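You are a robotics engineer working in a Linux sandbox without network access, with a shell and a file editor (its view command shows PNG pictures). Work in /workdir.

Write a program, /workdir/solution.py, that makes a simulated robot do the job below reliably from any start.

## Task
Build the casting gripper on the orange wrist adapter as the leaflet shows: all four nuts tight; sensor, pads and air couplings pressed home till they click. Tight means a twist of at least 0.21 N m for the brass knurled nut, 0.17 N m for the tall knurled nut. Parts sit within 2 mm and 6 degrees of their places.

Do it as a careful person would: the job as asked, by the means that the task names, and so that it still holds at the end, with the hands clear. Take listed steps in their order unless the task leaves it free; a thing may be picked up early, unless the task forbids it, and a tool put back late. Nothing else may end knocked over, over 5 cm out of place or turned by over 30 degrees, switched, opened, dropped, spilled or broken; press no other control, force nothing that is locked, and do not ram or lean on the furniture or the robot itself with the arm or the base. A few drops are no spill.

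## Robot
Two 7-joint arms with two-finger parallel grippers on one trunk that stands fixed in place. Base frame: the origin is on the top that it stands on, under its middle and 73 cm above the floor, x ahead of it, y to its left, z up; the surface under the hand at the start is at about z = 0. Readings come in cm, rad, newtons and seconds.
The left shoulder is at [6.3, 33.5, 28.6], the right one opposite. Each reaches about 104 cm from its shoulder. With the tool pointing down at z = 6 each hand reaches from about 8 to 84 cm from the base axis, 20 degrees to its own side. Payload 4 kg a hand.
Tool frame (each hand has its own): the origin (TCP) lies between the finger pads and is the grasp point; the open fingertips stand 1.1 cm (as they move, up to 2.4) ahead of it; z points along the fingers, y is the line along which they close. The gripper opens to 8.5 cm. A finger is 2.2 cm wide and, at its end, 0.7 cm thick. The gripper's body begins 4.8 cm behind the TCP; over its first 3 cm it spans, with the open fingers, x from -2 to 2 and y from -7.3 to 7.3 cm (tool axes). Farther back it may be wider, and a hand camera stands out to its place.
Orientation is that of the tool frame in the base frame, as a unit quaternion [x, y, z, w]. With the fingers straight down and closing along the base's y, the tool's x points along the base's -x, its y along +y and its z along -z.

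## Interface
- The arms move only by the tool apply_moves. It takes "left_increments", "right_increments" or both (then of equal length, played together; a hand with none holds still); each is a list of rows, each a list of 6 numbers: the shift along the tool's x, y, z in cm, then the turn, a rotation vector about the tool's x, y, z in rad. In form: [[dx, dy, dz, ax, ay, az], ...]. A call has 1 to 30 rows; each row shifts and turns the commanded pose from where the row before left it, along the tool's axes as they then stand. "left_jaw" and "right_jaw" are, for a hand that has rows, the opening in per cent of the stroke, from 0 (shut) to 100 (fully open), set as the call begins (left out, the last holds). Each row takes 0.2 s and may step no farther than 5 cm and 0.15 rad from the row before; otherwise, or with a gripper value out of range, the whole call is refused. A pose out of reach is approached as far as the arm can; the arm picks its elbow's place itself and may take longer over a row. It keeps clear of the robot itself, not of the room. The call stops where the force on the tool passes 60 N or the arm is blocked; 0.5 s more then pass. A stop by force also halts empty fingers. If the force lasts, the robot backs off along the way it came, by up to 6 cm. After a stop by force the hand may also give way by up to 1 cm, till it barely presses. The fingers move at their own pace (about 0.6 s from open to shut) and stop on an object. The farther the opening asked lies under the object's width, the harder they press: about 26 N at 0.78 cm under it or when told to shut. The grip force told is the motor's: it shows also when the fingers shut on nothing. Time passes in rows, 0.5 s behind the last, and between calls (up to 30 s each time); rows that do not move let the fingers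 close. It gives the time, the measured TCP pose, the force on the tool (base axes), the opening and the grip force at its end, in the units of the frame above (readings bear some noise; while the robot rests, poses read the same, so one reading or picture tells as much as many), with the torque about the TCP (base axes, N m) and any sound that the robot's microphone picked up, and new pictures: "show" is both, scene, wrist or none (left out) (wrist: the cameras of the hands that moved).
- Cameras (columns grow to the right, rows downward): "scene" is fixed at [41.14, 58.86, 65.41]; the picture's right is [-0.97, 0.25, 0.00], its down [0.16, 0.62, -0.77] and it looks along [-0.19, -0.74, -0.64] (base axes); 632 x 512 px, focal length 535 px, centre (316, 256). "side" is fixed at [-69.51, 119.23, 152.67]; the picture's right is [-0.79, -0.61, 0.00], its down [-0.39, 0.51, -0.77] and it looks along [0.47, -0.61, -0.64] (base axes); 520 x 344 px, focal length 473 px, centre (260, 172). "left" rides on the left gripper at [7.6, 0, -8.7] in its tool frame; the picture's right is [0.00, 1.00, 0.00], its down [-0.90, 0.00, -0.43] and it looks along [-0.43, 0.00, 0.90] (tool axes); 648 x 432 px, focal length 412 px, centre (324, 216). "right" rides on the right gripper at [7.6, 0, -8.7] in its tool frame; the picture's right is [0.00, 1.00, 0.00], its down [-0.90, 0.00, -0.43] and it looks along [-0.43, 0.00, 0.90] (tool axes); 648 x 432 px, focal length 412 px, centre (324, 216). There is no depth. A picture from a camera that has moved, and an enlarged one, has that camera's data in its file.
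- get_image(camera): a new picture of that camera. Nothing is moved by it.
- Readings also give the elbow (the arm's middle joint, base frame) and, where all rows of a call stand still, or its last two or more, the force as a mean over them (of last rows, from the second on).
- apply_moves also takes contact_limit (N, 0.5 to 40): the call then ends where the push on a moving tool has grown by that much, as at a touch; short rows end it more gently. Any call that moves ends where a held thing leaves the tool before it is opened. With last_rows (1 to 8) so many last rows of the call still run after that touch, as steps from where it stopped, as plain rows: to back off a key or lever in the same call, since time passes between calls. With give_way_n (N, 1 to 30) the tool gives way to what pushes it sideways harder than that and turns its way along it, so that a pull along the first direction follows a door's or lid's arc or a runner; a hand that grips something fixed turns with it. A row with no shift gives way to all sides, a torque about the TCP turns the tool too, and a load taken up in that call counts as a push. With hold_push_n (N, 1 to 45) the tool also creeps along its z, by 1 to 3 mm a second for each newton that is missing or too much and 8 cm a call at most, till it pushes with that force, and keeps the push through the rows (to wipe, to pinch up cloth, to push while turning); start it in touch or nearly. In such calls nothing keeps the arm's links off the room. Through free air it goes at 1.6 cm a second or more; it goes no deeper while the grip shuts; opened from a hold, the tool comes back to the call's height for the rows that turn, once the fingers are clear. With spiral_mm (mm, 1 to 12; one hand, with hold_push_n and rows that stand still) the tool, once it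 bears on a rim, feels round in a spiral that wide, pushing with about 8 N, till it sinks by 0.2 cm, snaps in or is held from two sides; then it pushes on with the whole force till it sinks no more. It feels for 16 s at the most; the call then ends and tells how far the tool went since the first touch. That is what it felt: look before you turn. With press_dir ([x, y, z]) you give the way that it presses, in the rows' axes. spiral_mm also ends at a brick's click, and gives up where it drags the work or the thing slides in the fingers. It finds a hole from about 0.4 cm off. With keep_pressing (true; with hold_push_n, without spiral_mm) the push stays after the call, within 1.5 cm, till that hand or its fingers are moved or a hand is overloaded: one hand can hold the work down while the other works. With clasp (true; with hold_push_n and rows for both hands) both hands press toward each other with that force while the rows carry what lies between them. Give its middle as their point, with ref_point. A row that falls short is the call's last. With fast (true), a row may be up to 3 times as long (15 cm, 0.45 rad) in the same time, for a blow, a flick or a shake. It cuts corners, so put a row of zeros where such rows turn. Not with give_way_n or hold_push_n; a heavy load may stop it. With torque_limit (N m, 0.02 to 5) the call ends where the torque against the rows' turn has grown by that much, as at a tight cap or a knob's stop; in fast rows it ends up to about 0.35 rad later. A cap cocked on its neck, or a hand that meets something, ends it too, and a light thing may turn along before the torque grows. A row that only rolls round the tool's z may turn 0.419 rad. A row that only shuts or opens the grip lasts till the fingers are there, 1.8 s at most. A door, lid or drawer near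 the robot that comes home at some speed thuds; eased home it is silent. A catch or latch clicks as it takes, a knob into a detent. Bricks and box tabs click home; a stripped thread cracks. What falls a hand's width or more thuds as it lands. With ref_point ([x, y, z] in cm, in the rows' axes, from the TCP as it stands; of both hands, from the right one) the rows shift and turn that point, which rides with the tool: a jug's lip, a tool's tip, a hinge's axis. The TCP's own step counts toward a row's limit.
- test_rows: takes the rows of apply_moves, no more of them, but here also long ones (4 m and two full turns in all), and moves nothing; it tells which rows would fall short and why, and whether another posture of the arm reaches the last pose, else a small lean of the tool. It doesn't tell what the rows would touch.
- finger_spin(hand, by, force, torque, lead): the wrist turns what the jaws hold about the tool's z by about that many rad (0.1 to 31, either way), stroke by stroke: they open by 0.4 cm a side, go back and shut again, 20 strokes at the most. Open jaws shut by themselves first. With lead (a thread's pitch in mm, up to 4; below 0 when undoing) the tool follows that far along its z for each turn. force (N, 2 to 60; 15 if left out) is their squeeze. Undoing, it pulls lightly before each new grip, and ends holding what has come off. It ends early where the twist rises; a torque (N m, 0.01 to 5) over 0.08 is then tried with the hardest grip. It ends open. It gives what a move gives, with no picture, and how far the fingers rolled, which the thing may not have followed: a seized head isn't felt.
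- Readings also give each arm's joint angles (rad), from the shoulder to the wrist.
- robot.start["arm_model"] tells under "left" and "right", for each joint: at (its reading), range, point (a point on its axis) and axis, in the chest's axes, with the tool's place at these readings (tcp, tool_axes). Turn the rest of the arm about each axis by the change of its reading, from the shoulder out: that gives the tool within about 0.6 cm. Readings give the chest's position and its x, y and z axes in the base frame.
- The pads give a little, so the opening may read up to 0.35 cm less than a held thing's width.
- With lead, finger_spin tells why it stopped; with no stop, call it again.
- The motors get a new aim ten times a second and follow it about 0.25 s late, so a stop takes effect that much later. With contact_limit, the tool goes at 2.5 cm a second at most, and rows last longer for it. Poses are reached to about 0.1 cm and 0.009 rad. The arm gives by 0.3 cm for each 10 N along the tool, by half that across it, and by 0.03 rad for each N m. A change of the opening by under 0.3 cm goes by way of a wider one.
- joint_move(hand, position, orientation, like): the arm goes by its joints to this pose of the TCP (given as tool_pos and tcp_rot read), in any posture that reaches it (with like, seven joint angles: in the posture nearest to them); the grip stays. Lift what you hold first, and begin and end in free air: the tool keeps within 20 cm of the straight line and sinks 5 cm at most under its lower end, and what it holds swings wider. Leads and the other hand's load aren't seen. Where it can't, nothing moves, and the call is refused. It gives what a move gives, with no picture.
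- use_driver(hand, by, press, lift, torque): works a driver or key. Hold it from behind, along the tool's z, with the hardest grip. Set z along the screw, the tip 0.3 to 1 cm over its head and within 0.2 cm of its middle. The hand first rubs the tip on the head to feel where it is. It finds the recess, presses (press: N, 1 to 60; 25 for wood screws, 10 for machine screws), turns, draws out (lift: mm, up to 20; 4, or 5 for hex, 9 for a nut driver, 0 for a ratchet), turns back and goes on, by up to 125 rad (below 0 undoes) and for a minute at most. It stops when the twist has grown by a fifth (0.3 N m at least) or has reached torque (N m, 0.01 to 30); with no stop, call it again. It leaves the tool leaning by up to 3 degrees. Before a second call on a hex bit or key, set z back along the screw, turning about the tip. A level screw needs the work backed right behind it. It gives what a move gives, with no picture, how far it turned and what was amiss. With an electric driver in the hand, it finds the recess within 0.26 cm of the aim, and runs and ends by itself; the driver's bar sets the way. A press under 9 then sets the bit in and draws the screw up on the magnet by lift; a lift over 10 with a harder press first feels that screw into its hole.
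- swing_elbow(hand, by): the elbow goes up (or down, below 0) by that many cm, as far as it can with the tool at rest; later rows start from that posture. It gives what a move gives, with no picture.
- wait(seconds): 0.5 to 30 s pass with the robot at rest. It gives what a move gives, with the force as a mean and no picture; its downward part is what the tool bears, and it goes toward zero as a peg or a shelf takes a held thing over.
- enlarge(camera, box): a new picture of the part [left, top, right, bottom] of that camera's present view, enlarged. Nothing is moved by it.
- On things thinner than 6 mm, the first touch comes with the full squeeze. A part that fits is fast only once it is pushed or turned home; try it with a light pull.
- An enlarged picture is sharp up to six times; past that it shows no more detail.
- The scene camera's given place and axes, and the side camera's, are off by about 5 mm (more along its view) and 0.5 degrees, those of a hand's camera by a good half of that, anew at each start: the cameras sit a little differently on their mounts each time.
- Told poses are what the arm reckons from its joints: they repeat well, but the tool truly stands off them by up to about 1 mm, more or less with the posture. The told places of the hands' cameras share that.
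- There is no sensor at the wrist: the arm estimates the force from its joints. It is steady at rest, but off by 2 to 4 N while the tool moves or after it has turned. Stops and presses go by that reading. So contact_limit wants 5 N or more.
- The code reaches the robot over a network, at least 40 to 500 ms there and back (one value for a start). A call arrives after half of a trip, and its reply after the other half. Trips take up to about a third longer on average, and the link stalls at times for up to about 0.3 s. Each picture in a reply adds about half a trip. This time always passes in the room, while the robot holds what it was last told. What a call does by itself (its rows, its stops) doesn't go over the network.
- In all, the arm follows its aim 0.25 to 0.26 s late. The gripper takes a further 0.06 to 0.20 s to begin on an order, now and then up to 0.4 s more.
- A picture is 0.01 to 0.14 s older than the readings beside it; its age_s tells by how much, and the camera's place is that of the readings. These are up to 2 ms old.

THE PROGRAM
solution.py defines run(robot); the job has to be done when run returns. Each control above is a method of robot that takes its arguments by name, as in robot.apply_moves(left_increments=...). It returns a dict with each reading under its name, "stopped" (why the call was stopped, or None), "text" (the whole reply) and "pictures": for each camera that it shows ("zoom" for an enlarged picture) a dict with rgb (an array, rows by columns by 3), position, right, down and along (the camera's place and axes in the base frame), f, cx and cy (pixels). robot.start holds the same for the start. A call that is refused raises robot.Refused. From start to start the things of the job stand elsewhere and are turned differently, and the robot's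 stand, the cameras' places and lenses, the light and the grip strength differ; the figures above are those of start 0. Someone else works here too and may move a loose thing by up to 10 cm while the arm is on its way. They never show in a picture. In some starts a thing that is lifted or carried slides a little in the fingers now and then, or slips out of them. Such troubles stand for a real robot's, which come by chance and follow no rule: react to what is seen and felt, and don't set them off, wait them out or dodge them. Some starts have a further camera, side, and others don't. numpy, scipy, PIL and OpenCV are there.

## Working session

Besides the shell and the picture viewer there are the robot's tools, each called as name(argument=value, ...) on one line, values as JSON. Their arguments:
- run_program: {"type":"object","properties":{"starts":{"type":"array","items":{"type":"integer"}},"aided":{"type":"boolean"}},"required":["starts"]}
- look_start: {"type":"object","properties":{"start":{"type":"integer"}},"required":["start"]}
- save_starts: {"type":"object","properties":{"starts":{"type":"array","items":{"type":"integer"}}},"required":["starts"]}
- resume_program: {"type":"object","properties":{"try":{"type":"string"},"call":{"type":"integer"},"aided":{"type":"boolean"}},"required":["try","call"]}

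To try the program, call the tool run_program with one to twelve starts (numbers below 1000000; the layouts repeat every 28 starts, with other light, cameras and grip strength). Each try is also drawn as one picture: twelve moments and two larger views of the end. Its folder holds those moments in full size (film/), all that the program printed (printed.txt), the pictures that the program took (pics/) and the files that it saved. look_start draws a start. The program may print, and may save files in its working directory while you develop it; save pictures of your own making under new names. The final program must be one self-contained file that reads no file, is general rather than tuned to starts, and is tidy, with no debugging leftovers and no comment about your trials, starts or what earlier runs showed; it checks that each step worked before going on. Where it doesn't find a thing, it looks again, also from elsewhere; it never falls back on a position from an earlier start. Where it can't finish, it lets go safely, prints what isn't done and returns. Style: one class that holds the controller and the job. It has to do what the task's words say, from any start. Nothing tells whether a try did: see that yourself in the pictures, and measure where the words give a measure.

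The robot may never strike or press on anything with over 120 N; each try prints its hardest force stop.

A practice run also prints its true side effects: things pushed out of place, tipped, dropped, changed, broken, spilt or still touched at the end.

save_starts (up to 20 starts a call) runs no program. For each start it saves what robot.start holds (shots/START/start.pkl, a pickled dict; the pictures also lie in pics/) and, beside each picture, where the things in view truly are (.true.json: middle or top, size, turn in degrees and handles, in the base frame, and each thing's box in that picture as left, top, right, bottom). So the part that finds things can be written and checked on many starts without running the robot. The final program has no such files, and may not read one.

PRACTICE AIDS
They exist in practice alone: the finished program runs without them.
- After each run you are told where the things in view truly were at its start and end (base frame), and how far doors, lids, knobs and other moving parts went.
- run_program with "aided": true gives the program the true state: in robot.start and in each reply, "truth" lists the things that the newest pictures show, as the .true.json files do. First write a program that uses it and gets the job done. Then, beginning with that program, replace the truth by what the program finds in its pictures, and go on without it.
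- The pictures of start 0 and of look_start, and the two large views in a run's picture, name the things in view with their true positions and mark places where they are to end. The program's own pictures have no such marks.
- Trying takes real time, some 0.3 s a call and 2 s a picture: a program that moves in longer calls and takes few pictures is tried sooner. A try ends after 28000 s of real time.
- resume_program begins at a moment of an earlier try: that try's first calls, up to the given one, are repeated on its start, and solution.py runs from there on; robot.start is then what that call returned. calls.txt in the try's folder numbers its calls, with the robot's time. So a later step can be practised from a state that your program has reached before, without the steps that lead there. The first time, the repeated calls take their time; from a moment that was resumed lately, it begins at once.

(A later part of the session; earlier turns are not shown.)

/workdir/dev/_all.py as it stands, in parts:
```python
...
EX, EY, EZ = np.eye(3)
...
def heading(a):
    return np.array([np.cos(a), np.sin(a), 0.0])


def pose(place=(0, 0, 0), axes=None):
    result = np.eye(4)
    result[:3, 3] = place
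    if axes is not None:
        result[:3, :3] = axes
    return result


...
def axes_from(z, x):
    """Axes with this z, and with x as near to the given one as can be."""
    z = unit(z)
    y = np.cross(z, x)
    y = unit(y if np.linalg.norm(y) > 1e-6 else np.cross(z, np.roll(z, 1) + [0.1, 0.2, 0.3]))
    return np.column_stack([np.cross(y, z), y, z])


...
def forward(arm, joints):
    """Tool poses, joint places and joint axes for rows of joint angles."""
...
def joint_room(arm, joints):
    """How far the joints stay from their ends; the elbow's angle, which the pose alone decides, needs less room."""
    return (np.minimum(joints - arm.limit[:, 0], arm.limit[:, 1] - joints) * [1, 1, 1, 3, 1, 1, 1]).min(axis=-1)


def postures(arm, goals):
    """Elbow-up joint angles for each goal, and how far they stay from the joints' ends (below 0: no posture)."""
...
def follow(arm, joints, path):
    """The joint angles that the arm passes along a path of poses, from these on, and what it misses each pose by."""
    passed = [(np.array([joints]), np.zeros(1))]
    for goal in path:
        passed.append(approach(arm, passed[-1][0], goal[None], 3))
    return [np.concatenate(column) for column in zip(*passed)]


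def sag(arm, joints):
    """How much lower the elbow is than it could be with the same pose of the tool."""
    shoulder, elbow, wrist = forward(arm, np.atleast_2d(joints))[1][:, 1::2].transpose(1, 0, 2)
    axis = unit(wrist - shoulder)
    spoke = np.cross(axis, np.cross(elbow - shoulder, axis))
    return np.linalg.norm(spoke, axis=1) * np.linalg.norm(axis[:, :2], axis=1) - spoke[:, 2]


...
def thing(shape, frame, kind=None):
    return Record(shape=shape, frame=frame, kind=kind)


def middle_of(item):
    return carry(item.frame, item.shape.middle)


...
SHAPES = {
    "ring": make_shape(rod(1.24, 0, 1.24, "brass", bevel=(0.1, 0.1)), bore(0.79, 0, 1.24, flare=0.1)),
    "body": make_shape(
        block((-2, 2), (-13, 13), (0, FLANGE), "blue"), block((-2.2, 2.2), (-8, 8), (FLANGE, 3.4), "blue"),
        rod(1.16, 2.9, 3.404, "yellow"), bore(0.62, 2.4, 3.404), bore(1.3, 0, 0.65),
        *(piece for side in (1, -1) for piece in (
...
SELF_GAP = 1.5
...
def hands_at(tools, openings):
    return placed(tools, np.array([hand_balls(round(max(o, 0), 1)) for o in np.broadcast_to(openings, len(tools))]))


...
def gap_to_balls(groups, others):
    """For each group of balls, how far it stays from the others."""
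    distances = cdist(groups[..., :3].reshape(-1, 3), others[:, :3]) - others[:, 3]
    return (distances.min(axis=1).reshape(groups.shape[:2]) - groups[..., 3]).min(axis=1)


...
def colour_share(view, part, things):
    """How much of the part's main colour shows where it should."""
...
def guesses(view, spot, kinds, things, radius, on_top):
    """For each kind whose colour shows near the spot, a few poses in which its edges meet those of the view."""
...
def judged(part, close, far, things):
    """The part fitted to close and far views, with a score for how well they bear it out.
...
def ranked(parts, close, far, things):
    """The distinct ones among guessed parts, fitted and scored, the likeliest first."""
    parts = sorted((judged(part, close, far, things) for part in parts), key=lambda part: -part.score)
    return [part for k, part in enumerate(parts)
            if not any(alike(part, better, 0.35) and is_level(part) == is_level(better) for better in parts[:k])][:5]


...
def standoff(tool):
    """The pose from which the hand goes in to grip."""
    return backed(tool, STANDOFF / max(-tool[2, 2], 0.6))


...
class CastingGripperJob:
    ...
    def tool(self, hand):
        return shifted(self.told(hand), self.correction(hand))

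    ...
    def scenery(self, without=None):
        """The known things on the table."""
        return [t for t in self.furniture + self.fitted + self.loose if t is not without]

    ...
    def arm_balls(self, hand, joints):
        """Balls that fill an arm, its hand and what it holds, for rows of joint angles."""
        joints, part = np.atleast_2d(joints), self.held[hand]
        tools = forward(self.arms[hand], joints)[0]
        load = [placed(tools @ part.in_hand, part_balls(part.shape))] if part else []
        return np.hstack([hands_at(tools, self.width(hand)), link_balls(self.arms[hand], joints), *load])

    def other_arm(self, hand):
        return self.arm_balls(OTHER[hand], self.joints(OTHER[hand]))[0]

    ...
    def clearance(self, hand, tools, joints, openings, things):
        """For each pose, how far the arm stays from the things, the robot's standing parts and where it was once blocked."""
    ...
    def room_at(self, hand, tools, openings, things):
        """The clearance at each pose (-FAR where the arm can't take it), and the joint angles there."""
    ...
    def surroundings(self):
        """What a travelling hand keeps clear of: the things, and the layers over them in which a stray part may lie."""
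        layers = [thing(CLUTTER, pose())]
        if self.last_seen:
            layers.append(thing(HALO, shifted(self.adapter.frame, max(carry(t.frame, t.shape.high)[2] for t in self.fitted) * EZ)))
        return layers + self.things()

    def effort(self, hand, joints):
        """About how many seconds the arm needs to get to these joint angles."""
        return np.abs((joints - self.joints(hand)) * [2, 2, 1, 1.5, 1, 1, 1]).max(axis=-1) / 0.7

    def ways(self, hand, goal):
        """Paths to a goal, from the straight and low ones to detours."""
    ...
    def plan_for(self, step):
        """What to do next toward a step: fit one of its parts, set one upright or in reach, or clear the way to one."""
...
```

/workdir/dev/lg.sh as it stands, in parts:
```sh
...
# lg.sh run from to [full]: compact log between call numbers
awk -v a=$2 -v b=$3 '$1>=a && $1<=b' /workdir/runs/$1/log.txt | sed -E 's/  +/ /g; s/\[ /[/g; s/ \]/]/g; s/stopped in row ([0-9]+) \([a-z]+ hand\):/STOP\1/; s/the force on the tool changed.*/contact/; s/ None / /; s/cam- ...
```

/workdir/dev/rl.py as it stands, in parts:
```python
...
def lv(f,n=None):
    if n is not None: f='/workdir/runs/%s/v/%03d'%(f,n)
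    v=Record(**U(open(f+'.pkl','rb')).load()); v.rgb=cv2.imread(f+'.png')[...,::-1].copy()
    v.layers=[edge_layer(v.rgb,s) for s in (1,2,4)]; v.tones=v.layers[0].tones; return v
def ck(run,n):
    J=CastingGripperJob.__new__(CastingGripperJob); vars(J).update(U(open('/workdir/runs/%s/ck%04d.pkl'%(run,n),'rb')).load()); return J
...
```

```bash
cd /workdir; grep -vE "play|make_way|swing" runs/029_start234/log.txt | sed -e 's/\[ */[/g; s/  */ /g; s/cam-tcp.*//' | sed -n '/take plan(.*ring/,$p' | head -50 | cut -c1-170; ls runs/029_start234/ck* | sed 's|.*/||' | tr '\n' ' '; sed -n '/^def busy_spots/,/^def blue_spot/p' dev/p5_find.py dev/p5b_identify.py; grep -n "robot" dev/p3_vision.py dev/p5_find.py dev/p5b_identify.py
```

```text
 88 186.3 > take plan(right ring@[14.4 26.95 0.62] T0 s29.6 c22 g0.36 tool [14.93 26.76 2.84]/[145. 160.3] open 3.9 place [10.81 16.96 0.01]/[0. -10.3])
 92 199.0 look r v035 
 92 199.0 moved [0.06,0.00] ring@[14.35 26.97 0.62] T0 s10.1 est-true [-0.05 -0.03 0.02] tilt 0.0 true 0 yaw 0.0 true -20.0
 96 206.5 ! take the right hand did not get hold of the ring
 96 206.5 ! advance the right hand did not get hold of the ring
 96 206.5 > recover
 97 208.2 > advance step0:ring
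 97 208.2 > search ring
 100 212.3 look r v036 
 103 220.1 look l v037 
 103 220.1 > take_stock [v036,v037] [ring]
 106 223.2 look l v038 
 109 228.2 look l v039 
 111 232.8 look l v040 
 111 232.8 examined [10.82 30.21 1.3 ] pad@[10.34 30.54 1.06] T0 s3.7 est-true [-20.56 8.14 -1.54] tilt 0.0 true 0 yaw 0.0 true -138.0
 114 244.6 look r v041 
 114 244.6 examined [26.06 2.96 2.13] nothing
 117 254.9 look l v042 
 117 254.9 examined [20.07 26.71 2.8 ] nothing
 119 257.9 look l v043 
 119 257.9 examined [20.06 22.46 2.8 ] nothing
 121 260.0 look l v044 
 121 260.0 examined [20.06 18.21 2.8 ] nothing
 123 265.0 look l v045 
 125 267.0 look l v046 
 128 272.4 look l v047 
 130 275.5 look r v048 
 132 277.7 look r v049 
 134 278.9 look r v050 
 134 278.9 > set_posture right
 136 285.9 joint_move [2. -0. 0.5 1.7 0. 1.5 -1.5] sag 0.0
 139 292.1 look r v051 
 139 292.1 > take_stock [7] [ring] 2 [14.35 26.97 0.62]
 141 296.2 look r v052 
 144 301.9 look r v053 
 144 301.9 examined [20.31 17.46 2.8 ] nothing
 146 309.3 look r v054 
 149 319.7 look r v055 
 151 323.0 look r v056 
 151 323.0 examined [27.81 -9.04 2.13] nothing
 153 327.2 look l v057 
 155 332.5 look l v058 
 155 332.5 examined [20.32 26.46 2.8 ] nothing
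 157 336.2 look l v059 
 159 340.9 look l v060 
 159 340.9 examined [20.31 21.96 2.8 ] nothing
 161 347.7 look l v061 
 167 369.3 look r v062 
 167 369.3 examined [28.06 3.96 2.13] nothing
 170 376.1 look r v063 
ck0074.pkl ck0088.pkl ck0096.pkl ck0097.pkl ck0399.pkl ck0714.pkl ck1000.pkl ck1308.pkl ck1623.pkl def busy_spots(views, things, adapter):
    """Places where the views show something that the things don't account for, the clearest first."""
    return peaks(*plan_of(views, things, adapter, False, [business(view) for view in views], 1.0), 0.12)


SURE = 3.5
TILTS = {"ring": (0, 30, 90), "brass nut": (0, 25, 53, 90, 180), "sensor": (0, 25, 87, 180), "tall nut": (0, 25, 80, 180),
         "pad": (0, 30, 90, 128, 180), "blue coupling": (0, 25, 87, 180), "red coupling": (0, 25, 87, 180)}
LEANS = {"finger": [(0, 0), (0, -10), (0, 10), (0, -22), (0, 22), *itertools.product((-18, 18), (-16, 0, 16)),
                    (90, 0), (-90, 0), (0, -90), (0, -70), (0, -115), (180, 38)],
         "body": [(0, 0), (0, 3), (0, 9), (0, 18), *itertools.product((90, 122), (0, -5, 5, -14, 14))]}
COLOURS = {"ring": "brass", "brass nut": "brass", "sensor": "yellow", "tall nut": "black", "pad": "white", "finger": "metal",
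           "body": "blue", "blue coupling": "blue", "red coupling": "red"}


def attitudes(kind):
    """The ways that a part can stand, lie or lean, as axes: rolled about its length, pitched, and turned any way."""
    leans, lengthwise = LEANS.get(kind) or [(0, tilt) for tilt in TILTS[kind]], turn((kind == "body") * np.pi / 2 * EZ)
    for roll, pitch in np.radians(leans):
        count = 24 if kind == "finger" else 120 if kind == "body" else 1 + int(23 * np.sin(pitch))
        for yaw in np.arange(count) * 2 * np.pi / count:
            yield turn(yaw * EZ) @ turn(pitch * EY) @ turn(roll * EX) @ lengthwise


def has_colour(view, colour):
    if colour in ("brass", "yellow", "red", "blue"):
        return colour_mask(view, "brass" if colour == "yellow" else colour, 0.22)
    tones = view.tones - np.median(view.tones[::4, ::4], axis=(0, 1))
    grey = np.hypot(tones[..., 1], tones[..., 2]) < 0.22
    dark = view.tones[..., 0] < np.log(25 + 48)
    return grey & (dark if colour == "black" else ~dark if colour == "white" else True)


def colour_share(view, part, things):
    """How much of the part's main colour shows where it should."""
    mask = np.zeros(view.rgb.shape[:2], np.uint8)
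    for solid in sorted(part.shape.solids, key=lambda s: s.colour != COLOURS[part.kind]):
        hull = cv2.convexHull(project(view, carry(part.frame, solid.rim))[0].round().astype(np.int32))
        cv2.fillConvexPoly(mask, hull, int(solid.colour == COLOURS[part.kind]))
    pixels = np.argwhere(mask)[:, ::-1]
    pixels = pixels[::len(pixels) // 150 + 1]
    if not len(pixels):
        return 0.5
    points = on_level(view, pixels, carry(part.frame, part.shape.middle)[2])
    shown = ~np.any([hidden(t.shape, local(t.frame, points), local(t.frame, view.camera[:3, 3])) for t in view.screens + things], axis=0)
    return (has_colour(view, COLOURS[part.kind])[pixels[shown, 1], pixels[shown, 0]].sum() + 2) / (shown.sum() + 4)


WAYS = doubled(np.array([heading(a)[:2] for a in np.arange(8) * np.pi / 8]))


def ridge_windows(layer, free, reach):
    """For each direction and pixel, how clearly edges of that direction show within reach around the pixel."""
    maps, free = [], cv2.resize(free, layer.power.shape[::-1])
    faint = min(layer.faint, faintness(layer.power[free >= free.max()]))
    for way in WAYS:
        power = np.sqrt(layer.power) * np.maximum(unit(layer.edges) @ way, 0)
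        ridge = np.maximum(power - 1.15 * cv2.GaussianBlur(power, (0, 0), 1.6), 0) ** 2
        clear = cv2.blur(cv2.dilate(ridge / (ridge + 0.5 * faint ** 2), np.ones((3, 3))), (3, 3))
        maps.append(np.pad(clear * free + 0.25 * (1 - free), reach, constant_values=0.22))
    return np.lib.stride_tricks.sliding_window_view(np.array(maps, np.float32), (2 * reach + 1,) * 2, axis=(1, 2))


def may_hang(kind, axes):
    """How deep a part can hang by its collar, in a hole of a board or on its edge."""
    return float(axes[2, 2] > 0.98 and (kind == "sensor" or "coupling" in kind))


def resting(view, pixel, kind, axes, things, on_top):
    """A part in this attitude, with its middle seen at the pixel, at each height where something could bear it."""
    shape = SHAPES[kind]
    points, last = (shape.points - shape.middle) @ axes.T, -np.inf
    for level in (0, PLATE, BOARD.high[2], *np.arange(3.2, 11, 1.0) * on_top):
        middle = on_level(view, pixel, level - points[:, 2].min())
        heights = middle[2] + points[:, 2] - ground_level(middle + points * [0.8, 0.8, 1], things)
        if -0.7 < heights.min() < 0.9 and middle[2] - heights.min() > last + 0.4:
            last = middle[2] - heights.min()
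            yield thing(shape, pose(on_level(view, pixel, last) - axes @ shape.middle, axes), kind)
    middle = on_level(view, pixel, BOARD.high[2] - may_hang(kind, axes) - points[:, 2].min())
    if may_hang(kind, axes) and np.any(np.abs(ground_level(middle + 2 * points, things) - BOARD.high[2]) < 0.1):
        yield thing(shape, pose(middle - axes @ shape.middle, axes), kind)


def guesses(view, spot, kinds, things, radius, on_top):
    """For each kind whose colour shows near the spot, a few poses in which its edges meet those of the view."""
    (pixel, depth), free = project(view, spot), unexplained(view, things, on_top)
    layer = layer_for(view, view.f / depth / 9)
    reach = int(radius * view.f / depth / layer.scale)
    windows = ridge_windows(layer, free, reach)[..., ::2, ::2]
    near = free * (np.linalg.norm(np.dstack(np.indices(free.shape)[::-1]) - pixel, axis=2) < reach * layer.scale)
    for kind in kinds:
        if np.sum(near * has_colour(view, COLOURS[kind])) * (depth / view.f) ** 2 < 0.25:
            continue
        shape, found = SHAPES[kind], []
        for axes in attitudes(kind):
            drawn = drawn_edges(view, shape, pose(spot - axes @ shape.middle, axes))
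            some = slice(None, None, len(drawn.points) // 90 + 1)
            x, y = (drawn.pixels[some] / layer.scale).astype(int).T
            way = np.argmax(doubled(drawn.normals[some]) @ WAYS.T, axis=1)
            scores = np.tensordot(drawn.lengths[some], windows[way, y, x] - 0.25, 1) * some.step
            shift = np.array(np.unravel_index(scores.argmax(), scores.shape))[::-1] * 2 - reach
            found.append((scores.max(), pixel + shift * layer.scale, axes))
        found.sort(key=lambda guess: -guess[0])
        for _, at, axes in found[:4 + len(found) // 120] + [guess for guess in found if guess[2][2, 2] > 0.99999][:1]:
            yield from (part for part in resting(view, at, kind, axes, things, on_top) if colour_share(view, part, []) > 0.3)


def gap_below(part, things):
    points = carry(part.frame, part.shape.points)
    return np.min(points[:, 2] - ground_level(points, things))


def leans_on_nothing(part, things):
    """Whether a part that is nearly upright touches none of the things above its foot."""
    points = placed([part.frame], part_balls(part.shape))[0]
    return abs(part.frame[2, 2]) > 0.85 and gap_to_things(points[None, points[:, 2] > points[:, 2].min() + 0.5], things)[0] > 0.45


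def nearby(part, things, gap=4.0):
    return [t for t in things if gap_to_place(middle_of(part), [t], part.shape.radius) < gap]


def variants(part, things):
    """The part as it is, and set level on the ground if it leans a little, or free to lean if it is level."""
    yield part
    axes, middle = part.frame[:3, :3], middle_of(part)
    if is_level(part):
        yield thing(part.shape, moved(part.frame, np.array([0, 0, 0, 0.01, 0, 0]), middle), part.kind)
    elif abs(axes[2, 2]) > 0.87:
        axes = axes_from(np.sign(axes[2, 2]) * EZ, axes[:, 0])
        level = thing(part.shape, pose(middle - axes @ part.shape.middle, axes), part.kind)
        yield thing(part.shape, shifted(level.frame, -gap_below(level, things) * EZ), part.kind)


def judged(part, close, far, things):
    """The part fitted to close and far views, with a score for how well they bear it out.

    A level part stays level; one that leans is brought down on the ground, if that is near.
    """
    screens, level = nearby(part, things), is_level(part)
    part = thing(part.shape, fit(part.shape, part.frame, close + far, (min(part.shape.radius / 5 + 0.1, 0.8), 0.5, 0.4, 0.3, 0.3, 0.2, 0.2, 0.12, 0.12),
                                 LEVEL if level else (0.6, 0.6, 0.6, 0.3, 0.3, 0.3), screens), part.kind)
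    gap, hangs = gap_below(part, things), may_hang(part.kind, part.frame)
    if not level and not hangs and 0.1 < abs(gap) < 0.6:
        ray = middle_of(part) - close[-1].camera[:3, 3]
        part.frame = fit(part.shape, shifted(part.frame, -gap * ray / ray[2]), close + far, (0.2, 0.12), (0.3, 0.3, 1e-3, 0.02, 0.02, 0.02), screens)
        gap = gap_below(part, things)
    evidence = sum(np.dot(agreement(part.shape, part.frame, views, 0.12, screens), (1, -0.3)) / max(len(views), 1) for views in (close, far))
    colour = np.mean([colour_share(view, part, screens) for view in close])
    part.score = (evidence + level * (1 + 0.1 * abs(evidence)) - 20 * max(0, 0.7 - colour)
                  - 5 * max(0, gap - 0.3 - 0.3 * hangs, -gap - 0.3 - hangs) - 2 * (not level and leans_on_nothing(part, screens)))
    part.views = close
    return part


def alike(a, b, within=0.7):
    axis = angle(a.frame[:3, 2], b.frame[:3, 2])
    return (a.kind == b.kind and np.linalg.norm(middle_of(a) - middle_of(b)) < within
            and (min(axis, np.pi - axis) if a.kind == "ring" else axis) < 0.45)


def showing(views, place, things, count):
    """The views that show a place best."""
    clear = [v for v in views if in_picture(v, project(v, place)[0], 15) and not any(
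        hidden(t.shape, local(t.frame, place[None]), local(t.frame, v.camera[:3, 3]))[0] for t in v.screens + things)]
    return sorted(clear, key=lambda v: project(v, place)[1] / v.f)[:count]


def ranked(parts, close, far, things):
    """The distinct ones among guessed parts, fitted and scored, the likeliest first."""
    parts = sorted((judged(part, close, far, things) for part in parts), key=lambda part: -part.score)
    return [part for k, part in enumerate(parts)
            if not any(alike(part, better, 0.35) and is_level(part) == is_level(better) for better in parts[:k])][:5]


def held_pose(shape, before, view):
    """The pose of a part between the fingers, which may have slid or swung since, and how much of it the view bears out.

    A view hardly tells a shift along its line of sight, so the least change that explains it is taken.
    """
    axes, pivot = view.tool[:3, :3], carry(view.tool, 1.5 * EZ)
    expected = agreement(shape, before, [view])[1]

    def shown(frame):
        found, length = agreement(shape, frame, [view], 0.12)
        return found / max(length, 0.8 * expected)

    def merit(frame):
        across, _, along = np.abs((carry(frame @ inverse(before), pivot) - pivot) @ axes)
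        return shown(frame) - 0.3 * min(across, 0.4) - 0.15 * min(along, 0.4) - 0.3 * min(apart(frame, before)[1], 0.2)

    best = fit(shape, before, [view], (0.25, 0.2, 0.12, 0.08, 0.06), (0.08, 0.06, 0.01, 0.03, 0.04, 0.03), axes=axes)
    swings = np.arange(-1, 1.01, min(0.25, 0.85 / shape.radius))
    for starts, play in (([(0, 0.6, 0), *((0, 0, tilt) for tilt in swings[np.abs(swings) < 0.4])], 0.01),
                         (itertools.product((-0.5, 0, 0.5), (-0.5, 0.4, 1.2), np.arange(-2, 3) * 0.3), 0.15)):
        slid = [fit(shape, moved(before, np.r_[axes @ (x, 0, z), tilt * axes[:, 1]], pivot), [view],
                    (0.5, 0.4, 0.3, 0.2, 0.12, 0.08, 0.06), (play, 0.06, 0.4, 0.03, 0.2, 0.03), axes=axes) for x, z, tilt in starts]
        best = max([best] + slid, key=merit)
        if shown(best) > 0.45:
            break
    return best, shown(best)
dev/p5_find.py:49:    """A mask of what the view shows beside the robot and the things. What a part may lie on hides only its edges."""
dev/p5_find.py:61:    pixels, depth = project(view, view.robot[:, :3])
dev/p5_find.py:62:    radii = view.robot[:, 3] * view.f * np.linalg.norm(view.robot[:, :3] - view.camera[:3, 3], axis=1) / depth ** 2
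```

```bash
cd /workdir; python3 dev/rl.py 029_start234 rawring 37 38 39 40; cat > dev/t_x.py <<'E'
from rl import *
np.set_printoptions(precision=2,suppress=True,linewidth=180)
J=ck('029_start228',283); h='left'; plan=J.plan_for(J.steps[5]); goal=standoff(plan.part.frame@plan.grip.tool)
there=postures(J.arms[h],[goal])[0][0]; swept=J.arm_balls(h,np.linspace(J.joints(h),there,8)).reshape(-1,4)
print('there',there,'right',J.tool('right')[:3,3],J.joints('right'),'gap',gap_to_balls(J.other_arm(h)[None],swept),'end',gap_to_balls(J.arm_balls(h,there),J.other_arm(h)))
for k,path in zip(range(7),J.ways(h,goal)):
    q,m=follow(J.arms[h],J.joints(h),path); tools=forward(J.arms[h],q)[0]
    print(len(path),'miss %.3f'%m.max(),'sag %.1f'%sag(J.arms[h],q).max(),'room %.2f'%joint_room(J.arms[h],q).min(),'tw %.1f'%abs(q[:,2]).max(),'between',(gap_to_balls(J.arm_balls(h,q),J.other_arm(h))-SELF_GAP).min().round(1),'clear',J.clearance(h,tools,q,4.4,J.surroundings()).round(1)[::2])
arm=J.arms['right']; side=-1
rests=[pose(arm.shoulder+reach*heading(side*a)+up*EZ,axes_from(-EZ,heading(side*a+roll))) for a in np.arange(-0.3,1.8,0.3) for reach,up in ((30,3),(20,10),(13,20)) for roll in (-1.2,0,1.2)]
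gaps,joints=J.room_at('right',rests,8.5,J.surroundings()); w=gap_to_balls(J.arm_balls('right',joints),swept); p=gap_to_balls(hands_at(rests,8.5),swept); e=J.effort('right',joints)
for i in range(1,len(rests),3): print(rests[i][:3,3].round(),'gap %.1f whole %.1f palm %.1f effort %.1f'%(gaps[i],w[i],p[i],e[i]))
J=ck('029_start234',97); vs=[lv('029_start234',n) for n in (38,39,40)]; spot=np.array([10.5,30.4,1.3]); th=J.scenery(); parts=[]
for k in range(3):
    parts=ranked([*guesses(vs[k],spot,['ring','pad','brass nut'],th,3.6,False),*parts],vs[:k+1],[],th); print([(p.kind,middle_of(p),round(p.score,1),round(colour_share(vs[k],p,[]),2)) for p in parts[:4]])
r=thing(SHAPES['ring'],pose((10.3,30.6,0)),'ring'); print([round(judged(r,[v],[],th).score,1) for v in vs],[round(colour_share(v,r,[]),2) for v in vs], J.arms['left'].shoulder)
E
python3 dev/t_x.py; sed -n 45,70p dev/p5_find.py
```

```text
there [ 1.21  1.19 -0.    0.45  0.    1.5  -1.21] right [ 34.65 -41.81  31.52] [ 0.32 -0.03  0.61  1.86  0.02  1.31 -0.01] gap [-1.07] end [-1.07]
16 miss 0.000 sag 0.1 room 0.54 tw 0.1 between -2.6 clear [5.  5.  5.  5.  5.  5.  5.  5.  3.4]
17 miss 0.000 sag 0.1 room 0.54 tw 0.1 between -2.6 clear [5.  5.  5.  5.  4.2 4.6 4.5 5.  5. ]
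17 miss 0.000 sag 0.3 room 0.54 tw 0.3 between -2.6 clear [5. 5. 5. 5. 5. 5. 5. 5. 5.]
17 miss 0.000 sag 0.2 room 0.54 tw 0.3 between -2.6 clear [5. 5. 5. 5. 5. 5. 5. 5. 5.]
18 miss 0.000 sag 0.3 room 0.37 tw 0.3 between -3.1 clear [5.  5.  5.  5.  5.  5.  5.  5.  5.  3.4]
21 miss 0.000 sag 0.0 room 0.54 tw 0.0 between -2.6 clear [5.  5.  5.  5.  4.5 4.2 3.8 4.9 4.  5.  5. ]
22 miss 0.000 sag 0.4 room 0.02 tw 0.5 between -2.6 clear [5.  5.  5.  5.  5.  5.  5.  5.  5.  5.  5.  3.4]
[ 35. -24.  32.] gap 5.0 whole -7.3 palm -7.3 effort 0.9
[ 25. -27.  39.] gap 5.0 whole -4.4 palm -4.4 effort 0.9
[ 18. -29.  49.] gap -6.0 whole 4.7 palm 5.3 effort 1.0
[ 36. -33.  32.] gap 5.0 whole -7.1 palm -7.1 effort 0.9
[ 26. -33.  39.] gap 5.0 whole -4.1 palm -4.6 effort 0.9
[ 19. -33.  49.] gap -6.0 whole 4.7 palm 4.9 effort 1.0
[ 35. -42.  32.] gap 3.7 whole -1.0 palm -1.0 effort 1.8
[ 25. -39.  39.] gap 5.0 whole -2.8 palm -3.9 effort 1.8
[ 18. -37.  49.] gap -6.0 whole 5.7 palm 5.2 effort 1.8
[ 31. -50.  32.] gap -5.7 whole 5.8 palm 5.3 effort 2.6
[ 23. -44.  39.] gap -0.0 whole 2.0 palm 0.5 effort 2.6
[ 17. -40.  49.] gap -6.0 whole 8.0 palm 6.5 effort 2.6
[ 25. -56.  32.] gap -13.0 whole 12.9 palm 12.5 effort 3.5
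[ 18. -49.  39.] gap -5.1 whole 7.6 palm 6.6 effort 3.5
[ 14. -43.  49.] gap -6.0 whole 11.0 palm 9.2 effort 3.5
[ 17. -61.  32.] gap -18.0 whole 13.0 palm 19.7 effort 4.3
[ 13. -52.  39.] gap -8.7 whole 13.3 palm 12.7 effort 4.3
[ 11. -45.  49.] gap -6.0 whole 13.5 palm 12.7 effort 4.3
[  8. -63.  32.] gap -20.3 whole 13.0 palm 25.7 effort 5.2
[  7. -53.  39.] gap -10.3 whole 12.2 palm 18.4 effort 5.2
[  7. -46.  49.] gap -6.0 whole 11.6 palm 16.4 effort 5.2
[ -1. -62.  32.] gap -19.5 whole 12.9 palm 30.8 effort 6.1
[  1. -52.  39.] gap -9.7 whole 10.9 palm 23.6 effort 6.0
[  3. -46.  49.] gap -6.0 whole 9.4 palm 20.2 effort 6.0
[('pad', array([10.34, 30.44,  1.06]), np.float64(1.7), np.float64(0.85)), ('pad', array([11.15, 30.89,  1.42]), np.float64(0.8), np.float64(0.94)), ('pad', array([11.14, 30.84,  1.17]), np.float64(-4.9), np.float64(0.36)), ('pad', array([11.34, 31.03,  1.2 ]), np.float64(-13.2), np.float64(0.02))]
[('pad', array([10.34, 30.46,  1.06]), np.float64(0.7), np.float64(0.79)), ('pad', array([11.37, 30.81,  1.52]), np.float64(-2.4), np.float64(0.84)), ('pad', array([10.37, 34.45,  1.22]), np.float64(-2.9), np.float64(0.88)), ('pad', array([10.69, 34.34,  1.21]), np.float64(-3.6), np.float64(0.98))]
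[('pad', array([10.33, 30.47,  1.06]), np.float64(0.6), np.float64(0.77)), ('pad', array([11.21, 30.53,  1.52]), np.float64(-3.3), np.float64(0.99)), ('pad', array([10.37, 34.38,  1.29]), np.float64(-3.6), np.float64(0.99)), ('pad', array([ 9.51, 34.93,  1.19]), np.float64(-4.0), np.float64(0.99))]
[np.float64(9.5), np.float64(9.5), np.float64(8.8)] [np.float64(0.68), np.float64(0.68), np.float64(0.75)] [ 6.   33.   28.57]
    return solid.colour == "board" or solid is ADAPTER.solids[0]


def unexplained(view, things, on_top=False):
    """A mask of what the view shows beside the robot and the things. What a part may lie on hides only its edges."""
    mask = np.ones(view.rgb.shape[:2], np.uint8)
    for item in [*view.screens, *things]:
        bearing = [is_floor(solid) or (on_top and solid.colour in ("orange", "blue", "metal", "black")) for solid in item.shape.solids]
        for solid in itertools.compress(item.shape.solids, np.logical_not(bearing)):
            pixels, depth = project(view, np.maximum(carry(item.frame, solid.rim), [-np.inf, -np.inf, 0]))
            if np.sum(depth > 1.5) > 2:
                cv2.fillConvexPoly(mask, cv2.convexHull(pixels[depth > 1.5].round().astype(np.int32)), 0)
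        if any(bearing):
            drawn = drawn_edges(view, item.shape, item.frame)
            run = drawn.normals[:, ::-1] * [1, -1] * (0.6 * drawn.lengths * view.f / drawn.depth)[:, None]
            cv2.polylines(mask, list(np.stack([drawn.pixels - run, drawn.pixels + run], 1).round().astype(np.int32)), False, 0)
    pixels, depth = project(view, view.robot[:, :3])
    radii = view.robot[:, 3] * view.f * np.linalg.norm(view.robot[:, :3] - view.camera[:3, 3], axis=1) / depth ** 2
    for pixel, radius in zip(pixels[depth > 8], radii[depth > 8]):
        cv2.circle(mask, pixel.round().astype(int).tolist(), int(radius), 0, -1)
    grow = int(2 + 0.15 * view.f / view.camera[2, 3])
    return cv2.erode(mask, cv2.getStructuringElement(cv2.MORPH_ELLIPSE, (2 * grow + 1,) * 2)).astype(np.float32)


def from_above(views, masks, images, points, blur):
    """What the images show at the points of a plan, averaged over the views where the masks allow."""
```

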